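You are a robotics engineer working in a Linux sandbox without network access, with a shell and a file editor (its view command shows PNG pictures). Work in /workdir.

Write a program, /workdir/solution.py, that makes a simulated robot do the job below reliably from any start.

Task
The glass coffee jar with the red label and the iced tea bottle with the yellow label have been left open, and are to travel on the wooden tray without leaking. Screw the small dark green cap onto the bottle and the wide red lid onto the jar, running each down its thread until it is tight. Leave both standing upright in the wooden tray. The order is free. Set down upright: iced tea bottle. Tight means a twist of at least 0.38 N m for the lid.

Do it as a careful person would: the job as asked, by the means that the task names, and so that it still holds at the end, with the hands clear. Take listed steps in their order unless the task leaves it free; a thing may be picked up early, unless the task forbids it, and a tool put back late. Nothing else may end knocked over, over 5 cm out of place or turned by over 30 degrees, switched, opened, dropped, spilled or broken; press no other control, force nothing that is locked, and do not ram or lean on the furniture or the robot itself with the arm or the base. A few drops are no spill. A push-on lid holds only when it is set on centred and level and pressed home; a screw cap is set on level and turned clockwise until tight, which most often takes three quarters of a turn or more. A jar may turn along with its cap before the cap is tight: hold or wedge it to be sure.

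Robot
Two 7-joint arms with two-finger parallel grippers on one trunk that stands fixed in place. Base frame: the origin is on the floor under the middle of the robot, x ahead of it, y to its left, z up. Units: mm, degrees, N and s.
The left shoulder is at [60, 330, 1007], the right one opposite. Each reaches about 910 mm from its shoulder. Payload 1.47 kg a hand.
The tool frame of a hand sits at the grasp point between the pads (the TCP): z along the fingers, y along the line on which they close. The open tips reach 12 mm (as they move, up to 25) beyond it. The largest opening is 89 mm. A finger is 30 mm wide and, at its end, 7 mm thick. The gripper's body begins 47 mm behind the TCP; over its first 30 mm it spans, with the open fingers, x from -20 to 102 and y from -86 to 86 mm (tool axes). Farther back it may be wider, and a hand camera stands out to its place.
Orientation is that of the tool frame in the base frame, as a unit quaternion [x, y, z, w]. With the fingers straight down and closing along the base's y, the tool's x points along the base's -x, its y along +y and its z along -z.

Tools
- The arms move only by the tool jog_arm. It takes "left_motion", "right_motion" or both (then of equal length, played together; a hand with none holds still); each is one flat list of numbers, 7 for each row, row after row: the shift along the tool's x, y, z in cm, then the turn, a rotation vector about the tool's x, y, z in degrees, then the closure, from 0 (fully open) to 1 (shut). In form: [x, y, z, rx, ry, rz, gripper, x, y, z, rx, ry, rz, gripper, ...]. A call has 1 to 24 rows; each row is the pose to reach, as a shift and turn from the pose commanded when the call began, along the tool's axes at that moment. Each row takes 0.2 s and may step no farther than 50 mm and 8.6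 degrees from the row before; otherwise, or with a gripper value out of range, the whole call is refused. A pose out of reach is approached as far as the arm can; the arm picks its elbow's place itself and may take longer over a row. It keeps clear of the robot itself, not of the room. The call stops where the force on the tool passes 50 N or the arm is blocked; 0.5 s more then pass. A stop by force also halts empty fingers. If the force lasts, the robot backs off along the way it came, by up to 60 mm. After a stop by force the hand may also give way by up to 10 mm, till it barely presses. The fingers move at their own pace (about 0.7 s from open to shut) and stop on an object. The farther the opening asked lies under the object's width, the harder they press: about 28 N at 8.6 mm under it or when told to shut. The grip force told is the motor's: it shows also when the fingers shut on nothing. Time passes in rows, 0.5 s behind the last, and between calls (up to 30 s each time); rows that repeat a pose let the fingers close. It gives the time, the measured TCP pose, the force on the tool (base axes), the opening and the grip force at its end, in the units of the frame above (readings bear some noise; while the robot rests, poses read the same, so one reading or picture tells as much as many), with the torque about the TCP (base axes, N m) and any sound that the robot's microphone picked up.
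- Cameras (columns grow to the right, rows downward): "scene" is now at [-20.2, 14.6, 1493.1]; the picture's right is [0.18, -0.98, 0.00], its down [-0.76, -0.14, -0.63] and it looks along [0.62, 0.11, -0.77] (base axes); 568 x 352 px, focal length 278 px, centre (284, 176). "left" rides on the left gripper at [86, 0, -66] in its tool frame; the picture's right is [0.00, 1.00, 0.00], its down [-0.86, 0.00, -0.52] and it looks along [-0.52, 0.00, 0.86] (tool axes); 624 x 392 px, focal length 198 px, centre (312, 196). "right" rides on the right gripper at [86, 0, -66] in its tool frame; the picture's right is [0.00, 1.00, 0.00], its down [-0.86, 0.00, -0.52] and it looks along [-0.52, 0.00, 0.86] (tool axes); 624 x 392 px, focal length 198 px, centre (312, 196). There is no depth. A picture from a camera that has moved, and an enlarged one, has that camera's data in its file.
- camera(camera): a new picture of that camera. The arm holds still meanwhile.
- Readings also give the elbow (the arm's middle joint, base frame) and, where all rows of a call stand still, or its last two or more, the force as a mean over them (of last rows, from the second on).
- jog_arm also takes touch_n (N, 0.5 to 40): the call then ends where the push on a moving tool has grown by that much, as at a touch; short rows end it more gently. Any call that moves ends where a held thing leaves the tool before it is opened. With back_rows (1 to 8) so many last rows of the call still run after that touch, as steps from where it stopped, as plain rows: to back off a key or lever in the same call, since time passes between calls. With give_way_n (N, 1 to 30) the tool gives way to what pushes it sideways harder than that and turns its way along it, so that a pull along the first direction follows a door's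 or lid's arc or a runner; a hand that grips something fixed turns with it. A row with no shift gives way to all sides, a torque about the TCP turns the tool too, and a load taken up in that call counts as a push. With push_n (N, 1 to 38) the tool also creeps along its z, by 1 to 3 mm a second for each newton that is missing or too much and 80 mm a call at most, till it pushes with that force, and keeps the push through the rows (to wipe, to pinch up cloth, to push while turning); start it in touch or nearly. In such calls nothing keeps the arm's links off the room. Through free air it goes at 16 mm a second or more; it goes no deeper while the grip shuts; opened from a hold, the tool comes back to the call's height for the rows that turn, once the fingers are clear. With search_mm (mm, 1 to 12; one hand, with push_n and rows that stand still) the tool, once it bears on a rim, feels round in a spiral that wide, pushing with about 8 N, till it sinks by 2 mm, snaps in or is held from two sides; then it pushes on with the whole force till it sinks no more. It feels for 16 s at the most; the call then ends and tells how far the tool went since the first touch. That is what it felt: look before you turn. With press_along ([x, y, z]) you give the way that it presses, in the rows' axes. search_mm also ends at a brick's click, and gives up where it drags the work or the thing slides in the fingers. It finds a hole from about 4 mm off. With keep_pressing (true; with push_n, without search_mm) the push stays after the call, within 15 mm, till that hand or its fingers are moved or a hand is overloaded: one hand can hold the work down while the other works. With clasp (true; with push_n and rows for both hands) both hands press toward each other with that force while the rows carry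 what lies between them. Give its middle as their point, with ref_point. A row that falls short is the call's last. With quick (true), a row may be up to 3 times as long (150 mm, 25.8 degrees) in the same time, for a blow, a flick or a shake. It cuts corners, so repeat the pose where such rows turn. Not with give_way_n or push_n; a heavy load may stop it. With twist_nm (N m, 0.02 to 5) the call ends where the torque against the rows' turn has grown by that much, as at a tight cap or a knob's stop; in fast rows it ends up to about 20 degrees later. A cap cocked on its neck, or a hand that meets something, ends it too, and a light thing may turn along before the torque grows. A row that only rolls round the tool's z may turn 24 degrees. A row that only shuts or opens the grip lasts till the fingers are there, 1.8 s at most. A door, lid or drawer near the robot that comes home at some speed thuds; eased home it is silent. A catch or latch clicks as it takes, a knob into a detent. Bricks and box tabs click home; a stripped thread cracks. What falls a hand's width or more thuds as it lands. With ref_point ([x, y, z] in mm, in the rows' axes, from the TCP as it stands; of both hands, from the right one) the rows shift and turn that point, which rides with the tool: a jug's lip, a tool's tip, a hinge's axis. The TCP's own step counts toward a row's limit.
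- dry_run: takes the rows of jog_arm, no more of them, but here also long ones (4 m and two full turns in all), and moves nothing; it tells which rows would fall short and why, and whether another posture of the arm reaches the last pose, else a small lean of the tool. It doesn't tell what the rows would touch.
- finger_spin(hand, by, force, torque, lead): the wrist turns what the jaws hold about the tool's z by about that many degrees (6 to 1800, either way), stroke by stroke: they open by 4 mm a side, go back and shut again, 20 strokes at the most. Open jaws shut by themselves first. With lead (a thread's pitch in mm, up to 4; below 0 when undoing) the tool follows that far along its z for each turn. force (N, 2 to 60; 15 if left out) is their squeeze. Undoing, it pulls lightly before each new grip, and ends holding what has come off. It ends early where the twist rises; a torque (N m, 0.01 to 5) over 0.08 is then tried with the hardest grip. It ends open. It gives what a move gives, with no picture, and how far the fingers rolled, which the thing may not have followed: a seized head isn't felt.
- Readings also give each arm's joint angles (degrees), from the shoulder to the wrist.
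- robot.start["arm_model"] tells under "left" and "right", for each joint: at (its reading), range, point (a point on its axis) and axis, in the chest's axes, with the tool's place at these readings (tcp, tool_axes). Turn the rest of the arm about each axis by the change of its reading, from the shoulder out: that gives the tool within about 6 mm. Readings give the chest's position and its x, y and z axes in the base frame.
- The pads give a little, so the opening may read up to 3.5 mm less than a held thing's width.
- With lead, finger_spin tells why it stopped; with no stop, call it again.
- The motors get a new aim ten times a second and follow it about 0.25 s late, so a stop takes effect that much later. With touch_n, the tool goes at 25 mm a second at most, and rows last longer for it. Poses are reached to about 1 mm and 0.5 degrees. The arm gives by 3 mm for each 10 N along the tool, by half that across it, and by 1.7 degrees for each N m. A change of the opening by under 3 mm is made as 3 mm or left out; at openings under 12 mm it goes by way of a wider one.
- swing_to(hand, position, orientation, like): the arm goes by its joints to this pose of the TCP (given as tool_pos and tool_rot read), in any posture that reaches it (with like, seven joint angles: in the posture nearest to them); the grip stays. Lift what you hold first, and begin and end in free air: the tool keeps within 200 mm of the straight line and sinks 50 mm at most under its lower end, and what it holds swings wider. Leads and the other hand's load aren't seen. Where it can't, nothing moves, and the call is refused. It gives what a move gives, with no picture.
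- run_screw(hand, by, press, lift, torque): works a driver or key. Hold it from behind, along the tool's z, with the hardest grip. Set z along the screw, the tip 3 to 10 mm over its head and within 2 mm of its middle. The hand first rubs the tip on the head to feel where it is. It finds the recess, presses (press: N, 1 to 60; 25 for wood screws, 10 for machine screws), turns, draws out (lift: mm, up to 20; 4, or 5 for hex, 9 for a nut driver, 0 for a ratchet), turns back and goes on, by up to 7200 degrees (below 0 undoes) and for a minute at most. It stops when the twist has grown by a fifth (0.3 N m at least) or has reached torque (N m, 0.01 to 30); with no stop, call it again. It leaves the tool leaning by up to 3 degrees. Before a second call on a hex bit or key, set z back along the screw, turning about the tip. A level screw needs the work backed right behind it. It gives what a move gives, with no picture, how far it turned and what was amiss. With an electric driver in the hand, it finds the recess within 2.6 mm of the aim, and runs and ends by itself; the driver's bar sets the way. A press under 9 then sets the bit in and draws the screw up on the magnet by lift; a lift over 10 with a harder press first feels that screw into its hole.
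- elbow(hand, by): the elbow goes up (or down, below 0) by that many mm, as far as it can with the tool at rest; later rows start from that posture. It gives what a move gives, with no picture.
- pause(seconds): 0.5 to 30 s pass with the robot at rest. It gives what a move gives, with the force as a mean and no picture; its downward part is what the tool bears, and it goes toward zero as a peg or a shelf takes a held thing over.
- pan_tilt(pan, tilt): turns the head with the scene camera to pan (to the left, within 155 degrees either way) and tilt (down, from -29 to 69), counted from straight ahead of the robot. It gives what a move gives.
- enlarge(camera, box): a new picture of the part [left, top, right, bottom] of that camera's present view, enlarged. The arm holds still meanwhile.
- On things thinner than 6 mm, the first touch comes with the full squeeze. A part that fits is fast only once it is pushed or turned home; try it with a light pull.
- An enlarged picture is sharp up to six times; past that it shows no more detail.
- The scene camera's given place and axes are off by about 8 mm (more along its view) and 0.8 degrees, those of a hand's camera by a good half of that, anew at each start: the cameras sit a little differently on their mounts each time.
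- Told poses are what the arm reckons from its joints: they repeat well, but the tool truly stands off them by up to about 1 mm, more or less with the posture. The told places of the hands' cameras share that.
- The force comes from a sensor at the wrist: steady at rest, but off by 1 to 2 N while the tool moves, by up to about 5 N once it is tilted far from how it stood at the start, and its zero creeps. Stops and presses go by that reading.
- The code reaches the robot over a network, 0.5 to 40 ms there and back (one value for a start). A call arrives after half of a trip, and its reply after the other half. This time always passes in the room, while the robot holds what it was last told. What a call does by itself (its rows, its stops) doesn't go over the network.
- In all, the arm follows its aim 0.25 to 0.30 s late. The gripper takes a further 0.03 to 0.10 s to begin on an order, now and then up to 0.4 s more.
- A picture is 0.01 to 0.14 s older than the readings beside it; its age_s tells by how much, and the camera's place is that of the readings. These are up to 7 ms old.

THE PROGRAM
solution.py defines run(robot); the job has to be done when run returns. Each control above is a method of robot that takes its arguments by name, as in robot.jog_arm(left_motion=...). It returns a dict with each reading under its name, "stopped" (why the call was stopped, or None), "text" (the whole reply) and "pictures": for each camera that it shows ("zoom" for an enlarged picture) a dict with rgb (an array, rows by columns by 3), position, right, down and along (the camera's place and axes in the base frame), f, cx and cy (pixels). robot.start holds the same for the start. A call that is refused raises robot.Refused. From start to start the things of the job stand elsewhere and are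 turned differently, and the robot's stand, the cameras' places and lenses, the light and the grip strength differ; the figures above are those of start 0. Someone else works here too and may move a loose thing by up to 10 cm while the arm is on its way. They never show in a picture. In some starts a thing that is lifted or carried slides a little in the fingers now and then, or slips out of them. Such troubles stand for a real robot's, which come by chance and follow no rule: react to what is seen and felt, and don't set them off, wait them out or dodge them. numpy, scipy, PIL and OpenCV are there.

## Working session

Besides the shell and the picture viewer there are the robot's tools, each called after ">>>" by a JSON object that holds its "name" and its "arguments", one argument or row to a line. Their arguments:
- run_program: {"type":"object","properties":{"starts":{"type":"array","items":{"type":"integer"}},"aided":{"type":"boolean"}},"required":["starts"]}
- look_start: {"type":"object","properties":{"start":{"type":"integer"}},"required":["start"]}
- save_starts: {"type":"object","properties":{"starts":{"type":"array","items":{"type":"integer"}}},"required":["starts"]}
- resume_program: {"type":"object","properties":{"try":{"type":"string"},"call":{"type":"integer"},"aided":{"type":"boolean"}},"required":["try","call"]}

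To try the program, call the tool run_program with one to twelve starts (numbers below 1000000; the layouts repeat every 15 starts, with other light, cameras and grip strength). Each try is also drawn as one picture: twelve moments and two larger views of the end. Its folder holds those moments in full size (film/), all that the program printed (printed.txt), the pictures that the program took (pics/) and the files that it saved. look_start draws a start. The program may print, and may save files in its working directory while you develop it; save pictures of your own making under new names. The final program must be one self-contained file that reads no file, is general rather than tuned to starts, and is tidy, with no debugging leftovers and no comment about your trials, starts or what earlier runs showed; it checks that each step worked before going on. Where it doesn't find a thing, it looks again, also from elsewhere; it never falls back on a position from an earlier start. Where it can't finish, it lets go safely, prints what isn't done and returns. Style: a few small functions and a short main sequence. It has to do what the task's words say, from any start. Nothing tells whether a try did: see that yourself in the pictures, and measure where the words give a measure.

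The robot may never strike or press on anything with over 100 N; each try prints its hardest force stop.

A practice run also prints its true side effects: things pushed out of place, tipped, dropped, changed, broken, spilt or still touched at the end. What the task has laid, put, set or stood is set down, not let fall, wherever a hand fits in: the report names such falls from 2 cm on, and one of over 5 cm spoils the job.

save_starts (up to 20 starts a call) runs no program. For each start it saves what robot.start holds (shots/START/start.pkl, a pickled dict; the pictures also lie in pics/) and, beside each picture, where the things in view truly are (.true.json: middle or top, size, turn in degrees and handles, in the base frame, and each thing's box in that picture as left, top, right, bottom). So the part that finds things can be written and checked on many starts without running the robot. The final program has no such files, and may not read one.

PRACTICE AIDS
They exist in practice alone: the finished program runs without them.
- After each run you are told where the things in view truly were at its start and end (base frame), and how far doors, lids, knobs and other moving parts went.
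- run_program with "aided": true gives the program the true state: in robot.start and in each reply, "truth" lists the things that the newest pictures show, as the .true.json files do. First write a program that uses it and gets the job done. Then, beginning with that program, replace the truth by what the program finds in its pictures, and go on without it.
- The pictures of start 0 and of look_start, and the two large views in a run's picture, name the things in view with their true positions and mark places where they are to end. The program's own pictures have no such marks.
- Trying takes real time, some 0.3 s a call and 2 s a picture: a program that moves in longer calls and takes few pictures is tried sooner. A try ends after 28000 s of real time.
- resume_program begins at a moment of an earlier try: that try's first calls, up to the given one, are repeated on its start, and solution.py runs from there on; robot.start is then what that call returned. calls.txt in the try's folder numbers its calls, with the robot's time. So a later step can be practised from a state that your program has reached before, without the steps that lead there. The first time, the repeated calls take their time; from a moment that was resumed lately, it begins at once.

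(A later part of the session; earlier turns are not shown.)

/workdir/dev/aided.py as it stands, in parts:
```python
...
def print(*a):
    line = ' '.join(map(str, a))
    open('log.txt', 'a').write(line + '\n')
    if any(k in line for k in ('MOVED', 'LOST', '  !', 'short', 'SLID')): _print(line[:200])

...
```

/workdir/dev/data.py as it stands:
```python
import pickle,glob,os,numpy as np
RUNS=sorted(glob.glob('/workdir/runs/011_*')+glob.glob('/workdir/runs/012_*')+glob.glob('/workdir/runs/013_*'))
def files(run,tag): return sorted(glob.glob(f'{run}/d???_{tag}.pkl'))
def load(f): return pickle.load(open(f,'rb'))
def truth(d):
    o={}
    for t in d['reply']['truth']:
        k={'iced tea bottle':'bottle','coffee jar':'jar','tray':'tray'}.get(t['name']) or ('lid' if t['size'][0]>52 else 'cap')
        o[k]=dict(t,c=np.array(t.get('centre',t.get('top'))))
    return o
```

View /workdir/v.png

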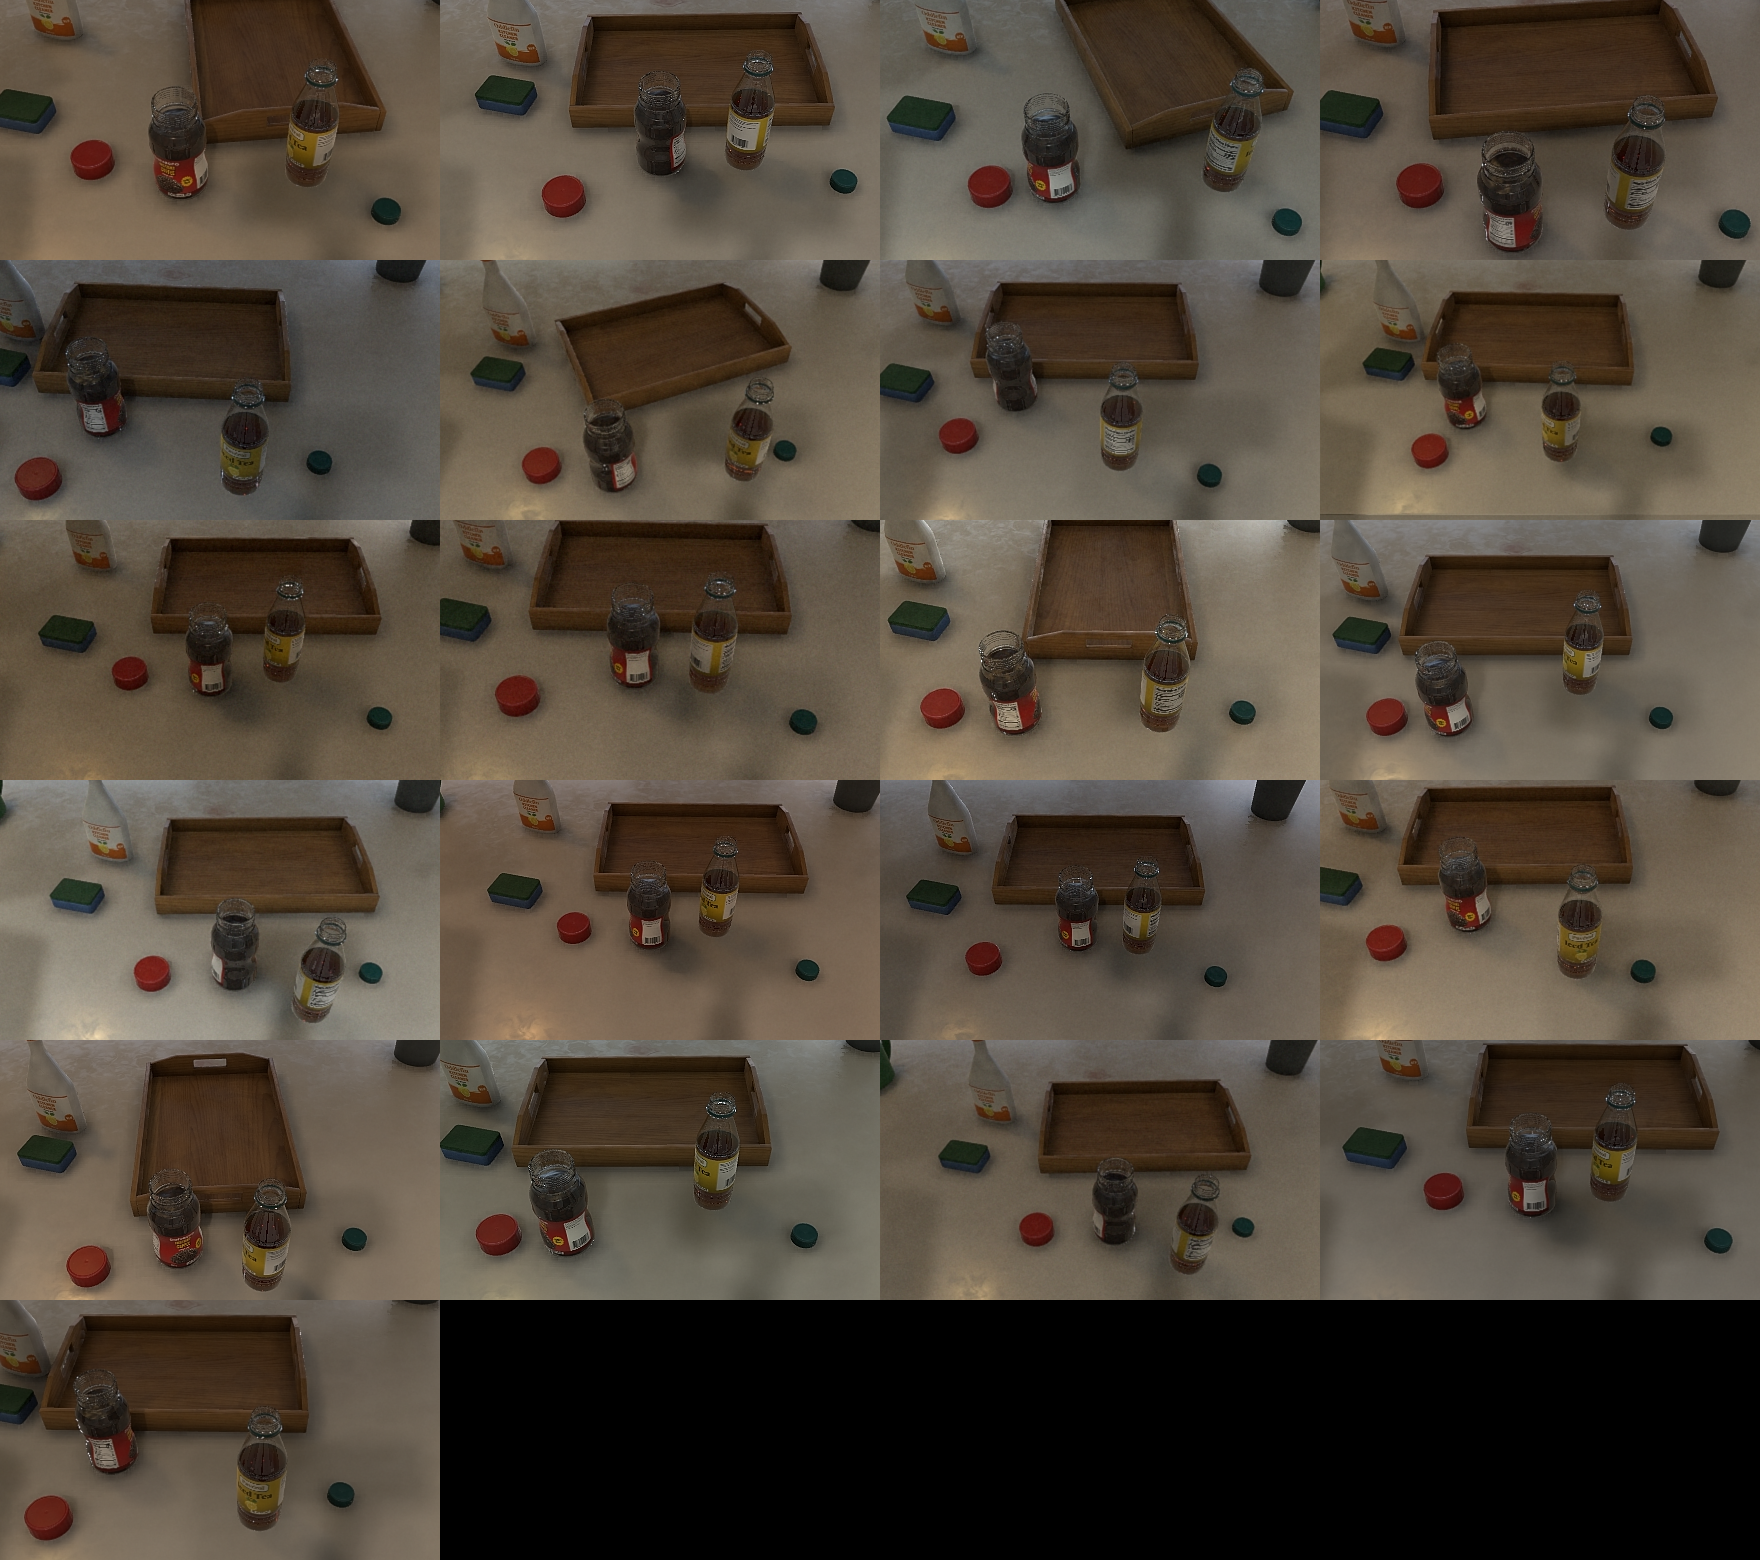

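```bash
cd /workdir && python3 - <<'EOF'
import sys; sys.path.insert(0,'dev')
from data import *
n=0
for r in RUNS:
    for f in files(r,'*'):
        for t in load(f)['reply']['truth']:
            if 'size' not in t:
                n+=1
                if n<6: print(f,t)
print(n)
EOF
sed -i "s/    for t in d\['reply'\]\['truth'\]:/    for t in [t for t in d['reply']['truth'] if 'size' in t]:/" dev/data.py; python3 dev/stats.py && echo ok
```

```text
/workdir/runs/011_start1/d001_i_full.pkl {'name': 'sponge', 'centre': [650.0, 360.0, 916.0], 'corners': [[691.0, 395.0, 903.0], [633.0, 411.0, 903.0], [610.0, 324.0, 929.0], [667.0, 309.0, 903.0]], 'top_z': 932.0}
/workdir/runs/011_start1/d002_i_scene.pkl {'name': 'sponge', 'centre': [650.0, 360.0, 916.0], 'corners': [[691.0, 395.0, 903.0], [633.0, 411.0, 903.0], [610.0, 324.0, 929.0], [667.0, 309.0, 903.0]], 'top_z': 932.0}
/workdir/runs/011_start1/d003_i_park.pkl {'name': 'sponge', 'centre': [650.0, 360.0, 916.0], 'corners': [[691.0, 395.0, 903.0], [633.0, 411.0, 903.0], [610.0, 324.0, 929.0], [667.0, 309.0, 903.0]], 'top_z': 932.0}
/workdir/runs/011_start1/d004_i_park.pkl {'name': 'sponge', 'centre': [650.0, 360.0, 916.0], 'corners': [[691.0, 395.0, 903.0], [633.0, 411.0, 903.0], [610.0, 324.0, 929.0], [667.0, 309.0, 903.0]], 'top_z': 932.0}
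/workdir/runs/011_start1/d005_i_caphigh.pkl {'name': 'sponge', 'centre': [650.0, 360.0, 916.0], 'corners': [[691.0, 395.0, 903.0], [633.0, 411.0, 903.0], [610.0, 324.0, 929.0], [667.0, 309.0, 903.0]], 'top_z': 932.0}
1205
ok
```

View /workdir/v.png

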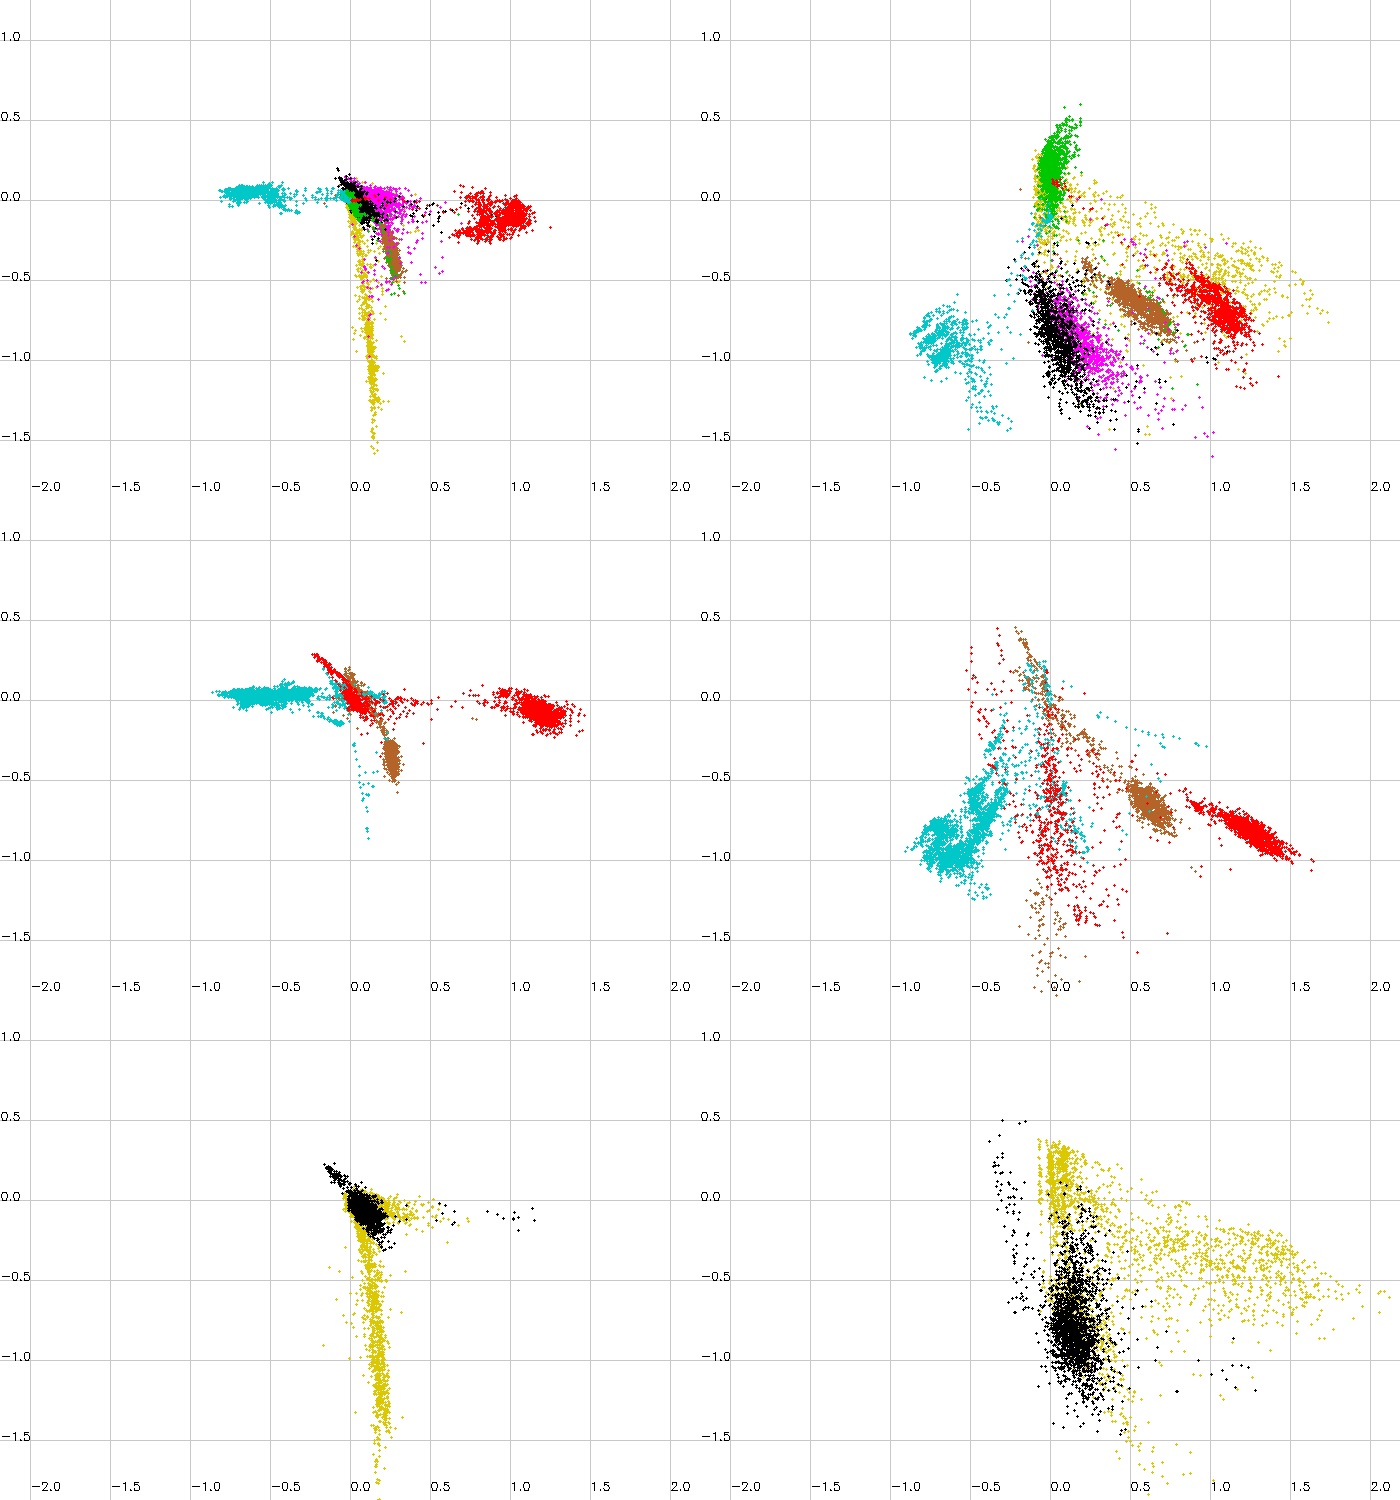

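```bash
cd /workdir && cat > dev/vis.py <<'EOF'
import cv2, numpy as np
from collections import namedtuple
TABLE=900.
Shape = namedtuple('Shape', 'profile patches')
CAP = Shape([(0,20.3),(14,20.3)], [('green',5,14,.8)])
LID = Shape([(0,32.7),(25,32.7)], [('red',5,25,.8)])
BOTTLE = Shape([(6,31),(15,33),(120,33)], [('yellow',30,100,.08)])
JAR = Shape([(4,38),(12,40),(35,40),(65,36),(90,40),(110,40),(120,37)], [('dark',70,120,.7)])
FINGER = np.array([(15,51.5,-6),(15,51.5,12),(15,44.5,12),(-15,44.5,12),(-15,44.5,-24)],float)

class View:
    def __init__(s, pic, shift=0):
        s.eye = np.array(pic['position']) + shift
        s.axes = np.array([pic['right'], pic['down'], pic['along']])
        s.f, s.centre = pic['f'], np.array([pic['cx'], pic['cy']]) - .5
        rgb = cv2.GaussianBlur(pic['rgb'].astype(np.float32), (0, 0), .7)
        s.rgb = rgb / np.median(rgb, (0, 1))
        r, g, b = np.log(s.rgb + .08).transpose(2, 0, 1)
        red, blue, light = r - g, b - g, (r + g + b) / 3
        s.masks = dict(green=(red < -.2) & (abs(blue) < .18) & (light < -.3), red=red > .55, yellow=(blue < -.55) & (red < .28),
            wood=(red > .12) & (red < .45) & (blue < -.15) & (light < -.3), dark=(light < -.4) & (abs(red - blue) < .4))
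    def project(s, points):
        p = (points - s.eye) @ s.axes.T
        return s.centre + s.f * p[..., :2] / np.maximum(p[..., 2:], 1)
    def sample(s, image, pixels):
        return cv2.remap(image.astype(np.float32), pixels.astype(np.float32), None, cv2.INTER_LINEAR, borderMode=cv2.BORDER_REPLICATE)
    def contrast(s, lines, reach, tau=.5):
        p = s.project(lines)
        n = np.diff(p, axis=1)[..., ::-1] * [1, -1]
        length = np.linalg.norm(n, axis=-1) + 1e-9
        p, n = (p[:, 1:] + p[:, :-1]) / 2, n * reach / length[..., None]
        d = abs(s.sample(s.rgb, p + n) - s.sample(s.rgb, p - n)).sum(-1)
        return (d / (d + tau) * length).sum(1) / length.sum(1)

def spread(corners, n):
    corners = np.array(corners, float)
    s = np.r_[0, np.cumsum(np.linalg.norm(np.diff(corners, axis=0), axis=1))]
    return np.stack([np.interp(np.linspace(0, s[-1], n), s, c) for c in corners.T], -1)

def outline(view, shape, feet, n=20):
    h, r = spread(shape.profile, n).T
    d = view.eye - feet
    edge = np.arccos(np.clip((r + np.gradient(r, h) * (d[:, 2:] - h)) / np.hypot(d[:, :1], d[:, 1:2]), -1, 1))
    t = np.linspace(-1, 1, n)
    angle = np.hstack([edge[:, :1] * t, edge, np.pi + (np.pi - edge[:, -1:]) * t, -edge[:, ::-1]]) + np.arctan2(d[:, 1:2], d[:, :1])
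    h, r = (np.r_[[v[0]] * n, v, [v[-1]] * n, v[::-1]] for v in (h, r))
    return feet[:, None] + np.stack([r * np.cos(angle), r * np.sin(angle), h + 0 * angle], -1)

def colouring(view, shape, feet):
    k = np.arange(40); score = 1
    for colour, low, high, share in shape.patches:
        r = .8 * shape.profile[0][1] * np.sqrt(k * .37 % 1)
        inside = np.c_[r * np.cos(k * 2.4), r * np.sin(k * 2.4), np.linspace(low, high, 40)]
        score = score * np.minimum(view.sample(view.masks[colour], view.project(feet[:, None] + inside)).mean(1) / share, 1)
    return score

def grid(centre, span, step):
    return centre + np.stack(np.meshgrid(*[np.arange(-s, s + step / 2, step) for s in span]), -1).reshape(-1, len(span))

def find(view, shape, guess, span):
    mm = np.linalg.norm(guess - view.eye) / view.f
    step = 2 * mm; span = np.array(span, float)
    for reach in (2.5, 1.2, 1):
        feet = grid(guess, span, step)
        c = colouring(view, shape, feet)
        keep = c >= .5 * c.max(); feet = feet[keep]
        score = c[keep] * view.contrast(outline(view, shape, feet), reach)
        guess, span, step = feet[score.argmax()], (span > 0) * 2 * step, step / 3
    return guess, score.max()

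def calibrate(view, tcp, rot, finger=FINGER):
    shift = np.zeros(3)
    for span, step, reach in ((10, 1, 2), (1.5, .3, 1), (.3, .1, 1)):
        shifts = grid(shift, [span] * 3, step)
        score = sum(view.contrast(tcp + (spread(finger, 50) * [1, side, 1] - shifts[:, None]) @ rot.T, reach) for side in (1, -1)) / 2
        shift = shifts[score.argmax()]
    return shift, score.max()

def tool_of(pic):
    A = np.array([pic['right'], pic['down'], pic['along']])
    a = np.radians(31.25)
    B = np.array([[0, 1, 0], [-np.cos(a), 0, -np.sin(a)], [-np.sin(a), 0, np.cos(a)]])
    R = A.T @ B
    return pic['position'] - R @ [86, 0, -66], R
EOF
python3 - <<'EOF'
import pickle,numpy as np
from scipy.spatial.transform import Rotation as Ro
for k in range(5):
    s=pickle.load(open(f'shots/{k}/start.pkl','rb'))
    for h in ('left','right'):
        p=s['pictures'][h]; R=Ro.from_quat(s[h+'_tool_rot']).inv()
        print(np.round(R.apply(p['position']-s[h+'_tool_pos']),1),np.round(R.apply(p['along']),4),np.round(R.apply(p['right']),4),p['f'])
EOF
```

```text
[ 85.5  -0.3 -66.2] [-5.164e-01 -1.000e-04  8.563e-01] [1.e-04 1.e+00 2.e-04] 198.5
[ 86.7   0.1 -66.7] [-5.169e-01 -7.000e-04  8.560e-01] [-3.e-04  1.e+00  6.e-04] 198.5
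[ 85.9   0.1 -66. ] [-5.175e-01 -1.000e-04  8.557e-01] [-1.6e-03  1.0e+00 -8.0e-04] 198.5
[ 86.6   0.  -66.4] [-5.171e-01 -2.000e-04  8.560e-01] [-1.8e-03  1.0e+00 -9.0e-04] 198.5
[ 85.3   0.3 -66.1] [-0.5177 -0.0017  0.8556] [0.0016 1.     0.003 ] 198.5
[ 86.5   0.1 -66.2] [-0.5178 -0.001   0.8555] [0.0014 1.     0.002 ] 198.5
[ 86.1   0.6 -66. ] [-0.518   0.001   0.8554] [2.2e-03 1.0e+00 1.0e-04] 198.5
[ 86.4   0.2 -66.2] [-5.179e-01  1.000e-04  8.554e-01] [0.002  1.     0.0011] 198.5
[ 86.9  -0.5 -66.3] [-0.5171  0.001   0.8559] [-1.0e-04  1.0e+00 -1.4e-03] 198.5
[ 86.4  -0.1 -66.3] [-5.180e-01 -3.000e-04  8.554e-01] [-9.e-04  1.e+00 -2.e-04] 198.5
```

```bash
cd /workdir && sed -i 's/np.radians(31.25)/np.radians(31.17)/' dev/vis.py && cat > dev/t1.py <<'EOF'
import sys,time; sys.path.insert(0,'dev')
from data import *; from vis import *
np.set_printoptions(precision=1,suppress=True,linewidth=200)
CAL={}
for r in RUNS:
    out={'left':[],'right':[]}
    for tag in ['i_park','c_park','i_vpre','c_vpre','i_vhigh','c_vhigh']:
        for f in files(r,tag):
            d=load(f); p=d['pic']; t0=time.time()
            s,q=calibrate(View(p),*tool_of(p)); out[d['cam']].append(np.r_[s,q*10])
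    for h in out:
        a=np.array(out[h]); CAL[r,h]=np.median(a[:,:3],0)
        print(r[-10:],h[0],*a)
print(time.time()-t0)
pickle.dump(CAL,open('dev/cal.pkl','wb'))
EOF
python3 dev/t1.py
```

```text
011_start1 l [ 2.4 -1.1  3.8  7. ] [ 2.4 -1.   3.6  7. ] [ 2.4 -1.1  3.9  7.3] [ 2.5 -1.2  3.6  6.7]
011_start1 r [-2.7 -3.5  3.3  7.4] [-2.5 -3.5  3.   7.4] [-2.6 -3.4  3.2  7.6] [-2.7 -3.4  2.8  6.3]
012_start0 l [-1.6  0.5  3.3  6.2] [-1.6  0.5  3.3  6.3] [-1.6  0.4  3.5  6.3] [-1.7  0.4  3.4  4.9]
012_start0 r [-3.3 -2.1  5.   6.5] [-3.2 -2.1  5.2  6.5] [-3.3 -2.1  5.1  7.3] [-3.4 -2.2  5.   6.1]
12_start10 l [ 1.   1.2 -6.6  7.7] [ 1.   1.2 -6.5  7.7] [ 0.9  1.2 -6.6  7. ] [ 0.9  1.2 -6.5  6.3]
12_start10 r [-5.1 -6.3  2.1  7.9] [-5.1 -6.3  2.2  7.9] [-5.1 -6.3  2.1  7.6] [-5.2 -6.3  1.9  6.2]
12_start11 l [-1.  -1.6 -3.6  7.5] [-1.  -1.6 -3.6  7.5] [-1.  -1.6 -3.6  6.9] [-1.1 -1.6 -3.7  6.6]
12_start11 r [-0.5 -2.4  1.   7.5] [-0.5 -2.4  0.7  7.5] [-0.5 -2.3  0.9  7.5] [-0.4 -2.3  0.6  6.9]
12_start12 l [ 4.3 -1.7 -0.9  6.7] [ 4.4 -1.7 -1.   6.7] [ 4.3 -1.7 -0.8  7. ] [ 4.3 -1.7 -0.8  6.6]
12_start12 r [11.8 -3.6  0.2  6.4] [11.8 -3.6  0.3  6.3] [11.8 -3.5 -0.3  6.3] [-2.2  2.6  9.   3.5]
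012_start2 l [-2.  -3.4  4.5  7.1] [-1.9 -3.4  4.2  7.1] [-2.  -3.4  4.6  7.8] [-2.1 -3.4  4.6  7.4]
012_start2 r [ 1.6  2.7 -0.2  7.2] [ 1.7  2.7 -0.2  7.2] [ 1.7  2.8 -0.1  7.5] [ 1.7  2.8 -0.2  7. ]
012_start3 l [ 5.4  0.4 -0.4  7.4] [ 5.4  0.4 -0.5  7.3] [ 5.4  0.4 -0.3  7.2] [ 5.3  0.4 -0.5  6.6]
012_start3 r [3.7 1.5 5.9 7.2] [3.8 1.6 5.9 7.1] [3.6 1.7 6.  7.1] [3.7 1.6 5.7 6.7]
012_start4 l [ 3.8 -3.5  2.1  6. ] [ 3.9 -3.6  2.2  6. ] [ 3.9 -3.6  2.6  6.8] [ 3.9 -3.6  2.7  6.1]
012_start4 r [-0.9  2.   3.1  7.1] [-0.9  2.   3.3  7. ] [-0.9  2.1  3.2  7.5] [11.6 -1.1 -8.9  4.3]
012_start5 l [-2.2  5.8  6.   6.5] [-2.2  5.7  6.2  6.5] [-0.7  5.9  3.7  5.1]
012_start5 r [ 1.8  0.6 -1.1  6.9]
012_start6 l [1.3 1.2 4.  6.6]
012_start6 r [ 4.1  1.5 -5.5  7.1]
012_start7 l [-1.5  0.4  7.   6.6] [-1.5  0.4  7.   6.5] [-1.4  0.4  7.1  7. ] [-1.5  0.4  6.9  6.8]
012_start7 r [-0.4 -4.6  5.8  6.7] [-0.3 -4.6  5.7  6.6] [-0.3 -4.5  5.7  7.1] [-0.3 -4.6  5.4  6.4]
012_start8 l [-1.3  2.6  9.4  6.8] [-1.2  2.6  9.6  6.7] [-1.3  2.5  9.8  7.6] [-1.3  2.5  9.5  7.1]
012_start8 r [ 3.7  1.2 -2.7  6.9] [ 3.7  1.2 -2.8  6.9] [ 3.8  1.3 -2.6  7.3] [ 3.7  1.3 -2.8  6.6]
012_start9 l [-2.8  3.4 -2.1  7.6] [-2.7  3.4 -2.5  7.6] [-3.1  3.3 -2.2  7.4] [-2.9  3.3 -2.3  6.3]
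012_start9 r [ 4.2  3.8 -4.3  7.4] [ 4.3  3.9 -4.5  7.4] [ 4.2  3.9 -4.3  7.5] [ 4.3  4.  -4.3  6.7]
_start1010 l [-3.7  3.2 -0.9  7.1] [-3.7  3.1 -0.9  5.9] [-3.7  3.2 -0.9  5.4]
_start1010 r [-2.   2.6  3.2  7. ]
_start1011 l [3.  2.9 2.3 7. ] [3.4 2.9 1.8 7. ] [3.  2.8 2.3 7. ] [3.  2.8 2.3 6.2]
_start1011 r [ 0.4  2.7 -2.2  7.2] [ 0.6  2.7 -2.4  7.2] [ 0.6  2.8 -2.4  7.2] [ 0.5  2.7 -2.3  6.1]
_start1018 l [-3.3  1.1 -0.6  7.6] [-3.1  1.1 -1.3  7.5] [-3.4  1.1 -0.6  7.7] [-3.3  1.  -0.6  7. ]
_start1018 r [ 2.  -0.7  1.3  7.2] [ 2.  -0.7  1.4  7.2] [ 2.  -0.6  1.4  7.6] [ 2.  -0.6  1.4  6.6]
_start1019 l [-1.1  0.5  6.4  6.9] [-1.1  0.5  6.5  6.9] [-1.2  0.5  6.4  7. ] [-1.1  0.4  6.5  6.1]
_start1019 r [ 4.8  1.5 -5.6  7.3] [ 4.9  1.5 -5.6  7.3] [ 4.8  1.6 -5.6  7.2] [ 4.9  1.6 -5.6  6.5]
start20003 l [-1.9  0.4  2.4  6.8] [-1.9  0.4  2.3  6.9] [-1.9  0.3  2.5  7.1] [-1.9  0.3  2.4  6.3]
start20003 r [-0.8 -2.6 -0.4  7.2] [-0.7 -2.6 -0.5  7.1] [-0.8 -2.5 -0.4  7.5] [-0.8 -2.5 -0.4  6.7]
start20004 l [-5.2 -1.2  9.4  6.7] [-4.9 -1.2  8.6  6.6] [-5.3 -1.2  9.   6.9] [-5.1 -1.3  9.3  6. ]
start20004 r [ 1.6  1.8 -0.1  6.6] [ 1.6  1.8 -0.2  6.7] [1.6 2.  0.  7.1] [ 1.4  2.  -0.1  6.3]
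start31415 l [-2.9 -1.3  1.8  7.2] [-2.9 -1.4  1.6  5.7] [-2.9 -1.4  1.5  5.1]
start31415 r [2.3 0.3 4.3 6.9]
3_start777 l [ 3.1 -0.2  3.8  7.1] [ 3.  -0.2  3.8  7.1] [ 3.  -0.1  3.7  7.6] [ 3.  -0.2  3.7  7.2]
3_start777 r [-0.5 -3.   2.7  6.9] [-0.5 -3.   2.7  6.9] [-0.9 -2.9  2.2  6.8] [-0.5 -3.   2.5  5.8]
0.19023633003234863
```

```bash
cd /workdir && sed -i 's/((10, 1, 2), (1.5, .3, 1)/((15, 1.5, 2.5), (2.4, .4, 1)/' dev/vis.py && python3 dev/t1.py >/dev/null && cat > dev/t2.py <<'EOF'
import sys,time; sys.path.insert(0,'dev')
from data import *; from vis import *
np.set_printoptions(precision=1,suppress=True,linewidth=200)
CAL=pickle.load(open('dev/cal.pkl','rb'))
rng=np.random.default_rng(1)
SH=dict(cap=(CAP,7.4),lid=(LID,13),bottle=(BOTTLE,101.5),jar=(JAR,81.5))
def test(tag,k,span=25,show=False):
    E=[];t0=time.time()
    for r in RUNS:
        for f in files(r,tag):
            d=load(f); p=d['pic']; T=truth(d)
            if k not in T: continue
            tcp,R=tool_of(p)
            v=View(p,R@CAL[r,d['cam']] if d['cam']!='scene' else 0)
            foot=T[k]['c']-[0,0,SH[k][1]]
            if foot[2]<905: foot[2]=900
            g,q=find(v,SH[k][0],foot+np.r_[rng.uniform(-1,1,2)*min(span/2,50),0],[span,span,0])
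            e=g-foot
            if d['cam']!='scene':
                e=R.T@e
            E.append(np.r_[e,q*10])
            if show: print(r[-10:],E[-1])
    E=np.array(E); print(f'{tag:10s}{k:7s}',len(E),'mean',E.mean(0),'sd',E.std(0),'min',E.min(0),'max',E.max(0),'t %.2f'%((time.time()-t0)/len(E)))
if __name__=='__main__':
  for t,k in (('i_','cap'),('c_','lid')):
    for tag in ('caphigh','caplow','capat','caplift','wait','nhigh','chigh','cnear','placed'): test(t+tag,k)
  for t,k in (('i_','bottle'),('c_','jar')):
    for tag in ('vhigh','vpre','vnear'): test(t+tag,k)
  for k in SH: test('i_scene',k,300)
EOF
python3 dev/t2.py
```

```text
i_caphigh cap     21 mean [ 0.4 -0.2  0.   6.3] sd [1.2 1.2 0.  0.3] min [-1.6 -2.  -0.   6. ] max [2.6 3.  0.  7. ] t 0.02
i_caplow  cap     21 mean [ 0.9 -0.1  0.   5.6] sd [0.5 0.4 0.  0.6] min [ 0.1 -0.8 -0.   3.2] max [1.9 0.6 0.  6.5] t 0.03
i_capat   cap     21 mean [ 1.2 -0.1  0.   4.9] sd [0.4 0.6 0.  0.8] min [ 0.8 -1.3 -0.   3.5] max [2.2 1.5 0.  5.9] t 0.04
i_caplift cap     21 mean [ 1.  -0.1 -0.   4.7] sd [0.6 0.6 0.  1. ] min [-0.1 -1.6 -0.   2.4] max [2.2 1.2 0.  5.9] t 0.04
i_wait    cap     8 mean [ 2.4 -1.3  0.   4.6] sd [1.  0.8 0.  0.3] min [ 1.3 -2.8 -0.   4.1] max [ 4.1 -0.   0.   5.1] t 0.04
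i_nhigh   cap     20 mean [1.4 0.3 0.  5. ] sd [1.  0.7 0.  0.5] min [-0.4 -1.4 -0.   4.3] max [3.4 1.5 0.  6.3] t 0.04
i_chigh   cap     17 mean [-0.3 -0.5 -0.3  5.5] sd [0.9 1.  0.9 0.6] min [-1.7 -2.6 -1.6  4.4] max [1.6 1.5 1.6 6.3] t 0.02
i_cnear   cap     17 mean [-0.2 -0.2 -0.2  5.1] sd [1.  0.8 1.1 0.7] min [-1.4 -1.3 -1.4  4.1] max [2.1 1.1 2.2 6.1] t 0.04
i_placed  cap     17 mean [-0.9 -0.1 -0.9  4.8] sd [0.4 0.7 0.4 0.2] min [-1.6 -1.1 -1.6  4.3] max [-0.3  1.4 -0.3  5.2] t 0.04
c_caphigh lid     17 mean [-15.4  20.    0.    0.1] sd [23.1 36.6  0.1  0.3] min [-53.8 -57.6  -0.3   0. ] max [19.3 60.1  0.4  0.9] t 0.03
c_caplow  lid     17 mean [-24.2   8.9   0.    0. ] sd [18.8 34.7  0.1  0. ] min [-49.6 -53.1  -0.2   0. ] max [20.7 48.4  0.3  0. ] t 0.03
c_capat   lid     17 mean [-25.    9.8   0.    0. ] sd [18.3 39.6  0.2  0. ] min [-53.8 -56.8  -0.2   0. ] max [ 9.2 60.6  0.4  0. ] t 0.03
c_caplift lid     17 mean [-24.8   9.1   0.    0. ] sd [17.4 40.6  0.1  0. ] min [-59.3 -57.7  -0.3   0. ] max [14.1 62.7  0.3  0. ] t 0.03
c_wait    lid     6 mean [-13.9  13.8  -0.    2. ] sd [14.3 14.2  0.   2. ] min [-31.2  -0.8  -0.1   0. ] max [ 0.8 29.8  0.   4.5] t 0.05
c_nhigh   lid     17 mean [-50.8  -5.4  -0.1   0. ] sd [ 7.1 10.8  0.1  0. ] min [-62.  -20.7  -0.3   0. ] max [-39.   17.8   0.2   0. ] t 0.03
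c_chigh   lid     17 mean [-6.9 21.8 -6.9  3. ] sd [ 7.2 23.6  7.3  2.8] min [-22.3  -0.4 -22.1   0. ] max [ 1.2 56.7  1.2  6. ] t 0.03
c_cnear   lid     17 mean [-7.7 35.  -7.8  1.4] sd [ 6.6 23.6  6.5  2.2] min [-21.6  -1.6 -21.5   0. ] max [ 0.5 58.1  0.5  5. ] t 0.03
c_placed  lid     17 mean [-11.2  45.5 -11.2   0. ] sd [4.6 8.3 4.6 0. ] min [-19.3  28.4 -19.3   0. ] max [-4.9 57.2 -4.8  0. ] t 0.03
i_vhigh   bottle  20 mean [0.  2.2 1.9 3.7] sd [ 0.  11.9 10.7  1.1] min [ -0.1 -16.9 -41.4   0. ] max [ 0.  49.6 15.3  5.2] t 0.03
i_vpre    bottle  20 mean [-0.   0.4  1.9  4.3] sd [0.  1.2 7.5 0.4] min [-0.1 -1.5 -2.7  3.5] max [ 0.   2.8 33.9  5. ] t 0.04
i_vnear   bottle  20 mean [-0.   1.2 11.2  4. ] sd [0.1 2.6 9.8 0.4] min [-0.1 -5.2  2.6  3.3] max [ 0.2  8.1 31.   4.7] t 0.04
c_vhigh   jar     17 mean [ 0.  -0.2  3.9  4.6] sd [0.  1.9 4.2 0.5] min [-0.  -3.  -1.3  3.6] max [ 0.   5.1 14.4  5.5] t 0.03
c_vpre    jar     17 mean [-0.   0.2  4.6  5.1] sd [0.  0.9 3.6 0.4] min [-0.1 -1.8  1.   4.5] max [ 0.   1.8 11.5  5.9] t 0.04
c_vnear   jar     17 mean [-0.  -0.1  2.6  4.9] sd [0.  0.7 3.5 0.5] min [-0.  -2.  -0.2  3.9] max [ 0.   1.5 14.8  5.7] t 0.04Traceback (most recent call last):
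  File "/workdir/dev/t2.py", line 29, in <module>
    for k in SH: test('i_scene',k,300)
                 ~~~~^^^^^^^^^^^^^^^^^
  File "/workdir/dev/t2.py", line 17, in test
    g,q=find(v,SH[k][0],foot+np.r_[rng.uniform(-1,1,2)*min(span/2,50),0],[span,span,0])
        ~~~~^^^^^^^^^^^^^^^^^^^^^^^^^^^^^^^^^^^^^^^^^^^^^^^^^^^^^^^^^^^^^^^^^^^^^^^^^^^
  File "/workdir/dev/vis.py", line 65, in find
    c = colouring(view, shape, feet)
  File "/workdir/dev/vis.py", line 54, in colouring
    score = score * np.minimum(view.sample(view.masks[colour], view.project(feet[:, None] + inside)).mean(1) / share, 1)
                               ~~~~~~~~~~~^^^^^^^^^^^^^^^^^^^^^^^^^^^^^^^^^^^^^^^^^^^^^^^^^^^^^^^^^^
  File "/workdir/dev/vis.py", line 26, in sample
    return cv2.remap(image.astype(np.float32), pixels.astype(np.float32), None, cv2.INTER_LINEAR, borderMode=cv2.BORDER_REPLICATE)
           ~~~~~~~~~^^^^^^^^^^^^^^^^^^^^^^^^^^^^^^^^^^^^^^^^^^^^^^^^^^^^^^^^^^^^^^^^^^^^^^^^^^^^^^^^^^^^^^^^^^^^^^^^^^^^^^^^^^^^^^
cv2.error: OpenCV(4.12.0) /io/opencv/modules/imgproc/src/imgwarp.cpp:1713: error: (-215:Assertion failed) dst.cols < SHRT_MAX && dst.rows < SHRT_MAX && src.cols < SHRT_MAX && src.rows < SHRT_MAX in function 'remap'
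```

```bash
cd /workdir && sed -i "s/if 'size' in t\]/if t['name']!='sponge']/" dev/data.py && cat > dev/t3.py <<'EOF'
import sys,time; sys.path.insert(0,'dev')
from data import *; from vis import *
CAL=pickle.load(open('dev/cal.pkl','rb'))
rows=[]
for t,k,sh in (('i_','bottle',BOTTLE),('c_','jar',JAR)):
  for tag in ('vpre','vnear'):
    ims=[]
    for r in RUNS[:20:3]:
        for f in files(r,t+tag):
            d=load(f); p=d['pic']; T=truth(d); tcp,R=tool_of(p); v=View(p,R@CAL[r,d['cam']])
            foot=np.r_[T[k]['c'][:2],900]
            a=(255*(p['rgb']/255.)**.6).astype(np.uint8); a=cv2.resize(a,None,fx=2,fy=2,interpolation=cv2.INTER_CUBIC)
            for q in v.project(outline(v,sh,foot[None]))[0]: cv2.circle(a,tuple((2*q+.5).round().astype(int)),1,(0,255,255),-1)
            ims.append(a[60:720,484:764] if k=='bottle' else a[180:720,484:764])
    rows.append(np.hstack(ims[:6]))
cv2.imwrite('v.png',np.vstack(rows[:2])[...,::-1]); cv2.imwrite('v2.png',np.vstack(rows[2:])[...,::-1])
EOF
python3 dev/t3.py && echo ok
```

```text
Traceback (most recent call last):
  File "/workdir/dev/t3.py", line 10, in <module>
    d=load(f); p=d['pic']; T=truth(d); tcp,R=tool_of(p); v=View(p,R@CAL[r,d['cam']])
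                             ~~~~~^^^
  File "/workdir/dev/data.py", line 8, in truth
    k={'iced tea bottle':'bottle','coffee jar':'jar','tray':'tray'}.get(t['name']) or ('lid' if t['size'][0]>52 else 'cap')
                                                                                                ~^^^^^^^^
KeyError: 'size'
```

```bash
cd /workdir && python3 - <<'EOF'
import sys; sys.path.insert(0,'dev')
from data import *
import collections
C=collections.Counter(); ex={}
for r in RUNS:
    for f in files(r,'*'):
        for t in load(f)['reply']['truth']:
            C[t['name'],'size' in t]+=1; ex[t['name'],'size' in t]=(f,t)
for k in C: print(k,C[k],ex[k])
EOF
```

```text
('iced tea bottle', True) 1120 ('/workdir/runs/013_start777/d063_end.pkl', {'name': 'iced tea bottle', 'centre': [690.0, 10.0, 1010.0], 'size': [66.0, 66.0, 203.0], 'yaw': -128.0, 'tilt': 0, 'foot_top_z': [909.0, 1112.0]})
('coffee jar', True) 1120 ('/workdir/runs/013_start777/d063_end.pkl', {'name': 'coffee jar', 'centre': [697.0, 179.0, 990.0], 'size': [80.0, 80.0, 163.0], 'yaw': 0.0, 'tilt': 0, 'foot_top_z': [909.0, 1072.0]})
('tray', True) 1120 ('/workdir/runs/013_start777/d063_end.pkl', {'name': 'tray', 'top': [743.0, 92.0, 909.0], 'size': [428.0, 278.0], 'yaw': -92.0})
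('lid', True) 2149 ('/workdir/runs/013_start777/d063_end.pkl', {'name': 'lid', 'centre': [697.0, 179.0, 1063.0], 'size': [66.0, 65.0, 26.0], 'yaw': 44.0, 'tilt': 0, 'foot_top_z': [1050.0, 1076.0]})
('sponge', False) 886 ('/workdir/runs/013_start777/d063_end.pkl', {'name': 'sponge', 'centre': [650.0, 410.0, 916.0], 'corners': [[691.0, 445.0, 903.0], [633.0, 461.0, 903.0], [610.0, 374.0, 929.0], [667.0, 359.0, 903.0]], 'top_z': 932.0})
('wooden tray', True) 699 ('/workdir/runs/013_start777/d062_c_placed.pkl', {'name': 'wooden tray', 'centre': [743.0, 92.0, 931.0], 'size': [460.0, 310.0, 62.0], 'yaw': -92.0, 'tilt': 0, 'foot_top_z': [900.0, 962.0], 'handles': [[750.0, 316.0, 956.0], [736.0, -133.0, 956.0]]})
('spray bottle trigger', False) 319 ('/workdir/runs/013_start777/d063_end.pkl', {'name': 'spray bottle trigger', 'centre': [789.0, 445.0, 1125.0], 'handles': [[792.0, 451.0, 1120.0]], 'moves': 'turns', 'axis': [-0.94, 0.34, 0.0], 'pivot': [788.0, 441.0, 1148.0], 'now': -0.0, 'shut_open': [0.0, 20.0]})
('spray bottle', True) 323 ('/workdir/runs/013_start777/d062_c_placed.pkl', {'name': 'spray bottle', 'centre': [777.0, 410.0, 1035.0], 'size': [111.0, 58.0, 270.0], 'yaw': -110.0, 'tilt': 0, 'foot_top_z': [900.0, 1170.0]})
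```

```bash
cd /workdir && sed -i "s/if t\['name'\]!='sponge'\]/if t['name'] in ('iced tea bottle','coffee jar','tray','lid')]/" dev/data.py && python3 dev/t3.py && echo ok
```

```text
ok
```

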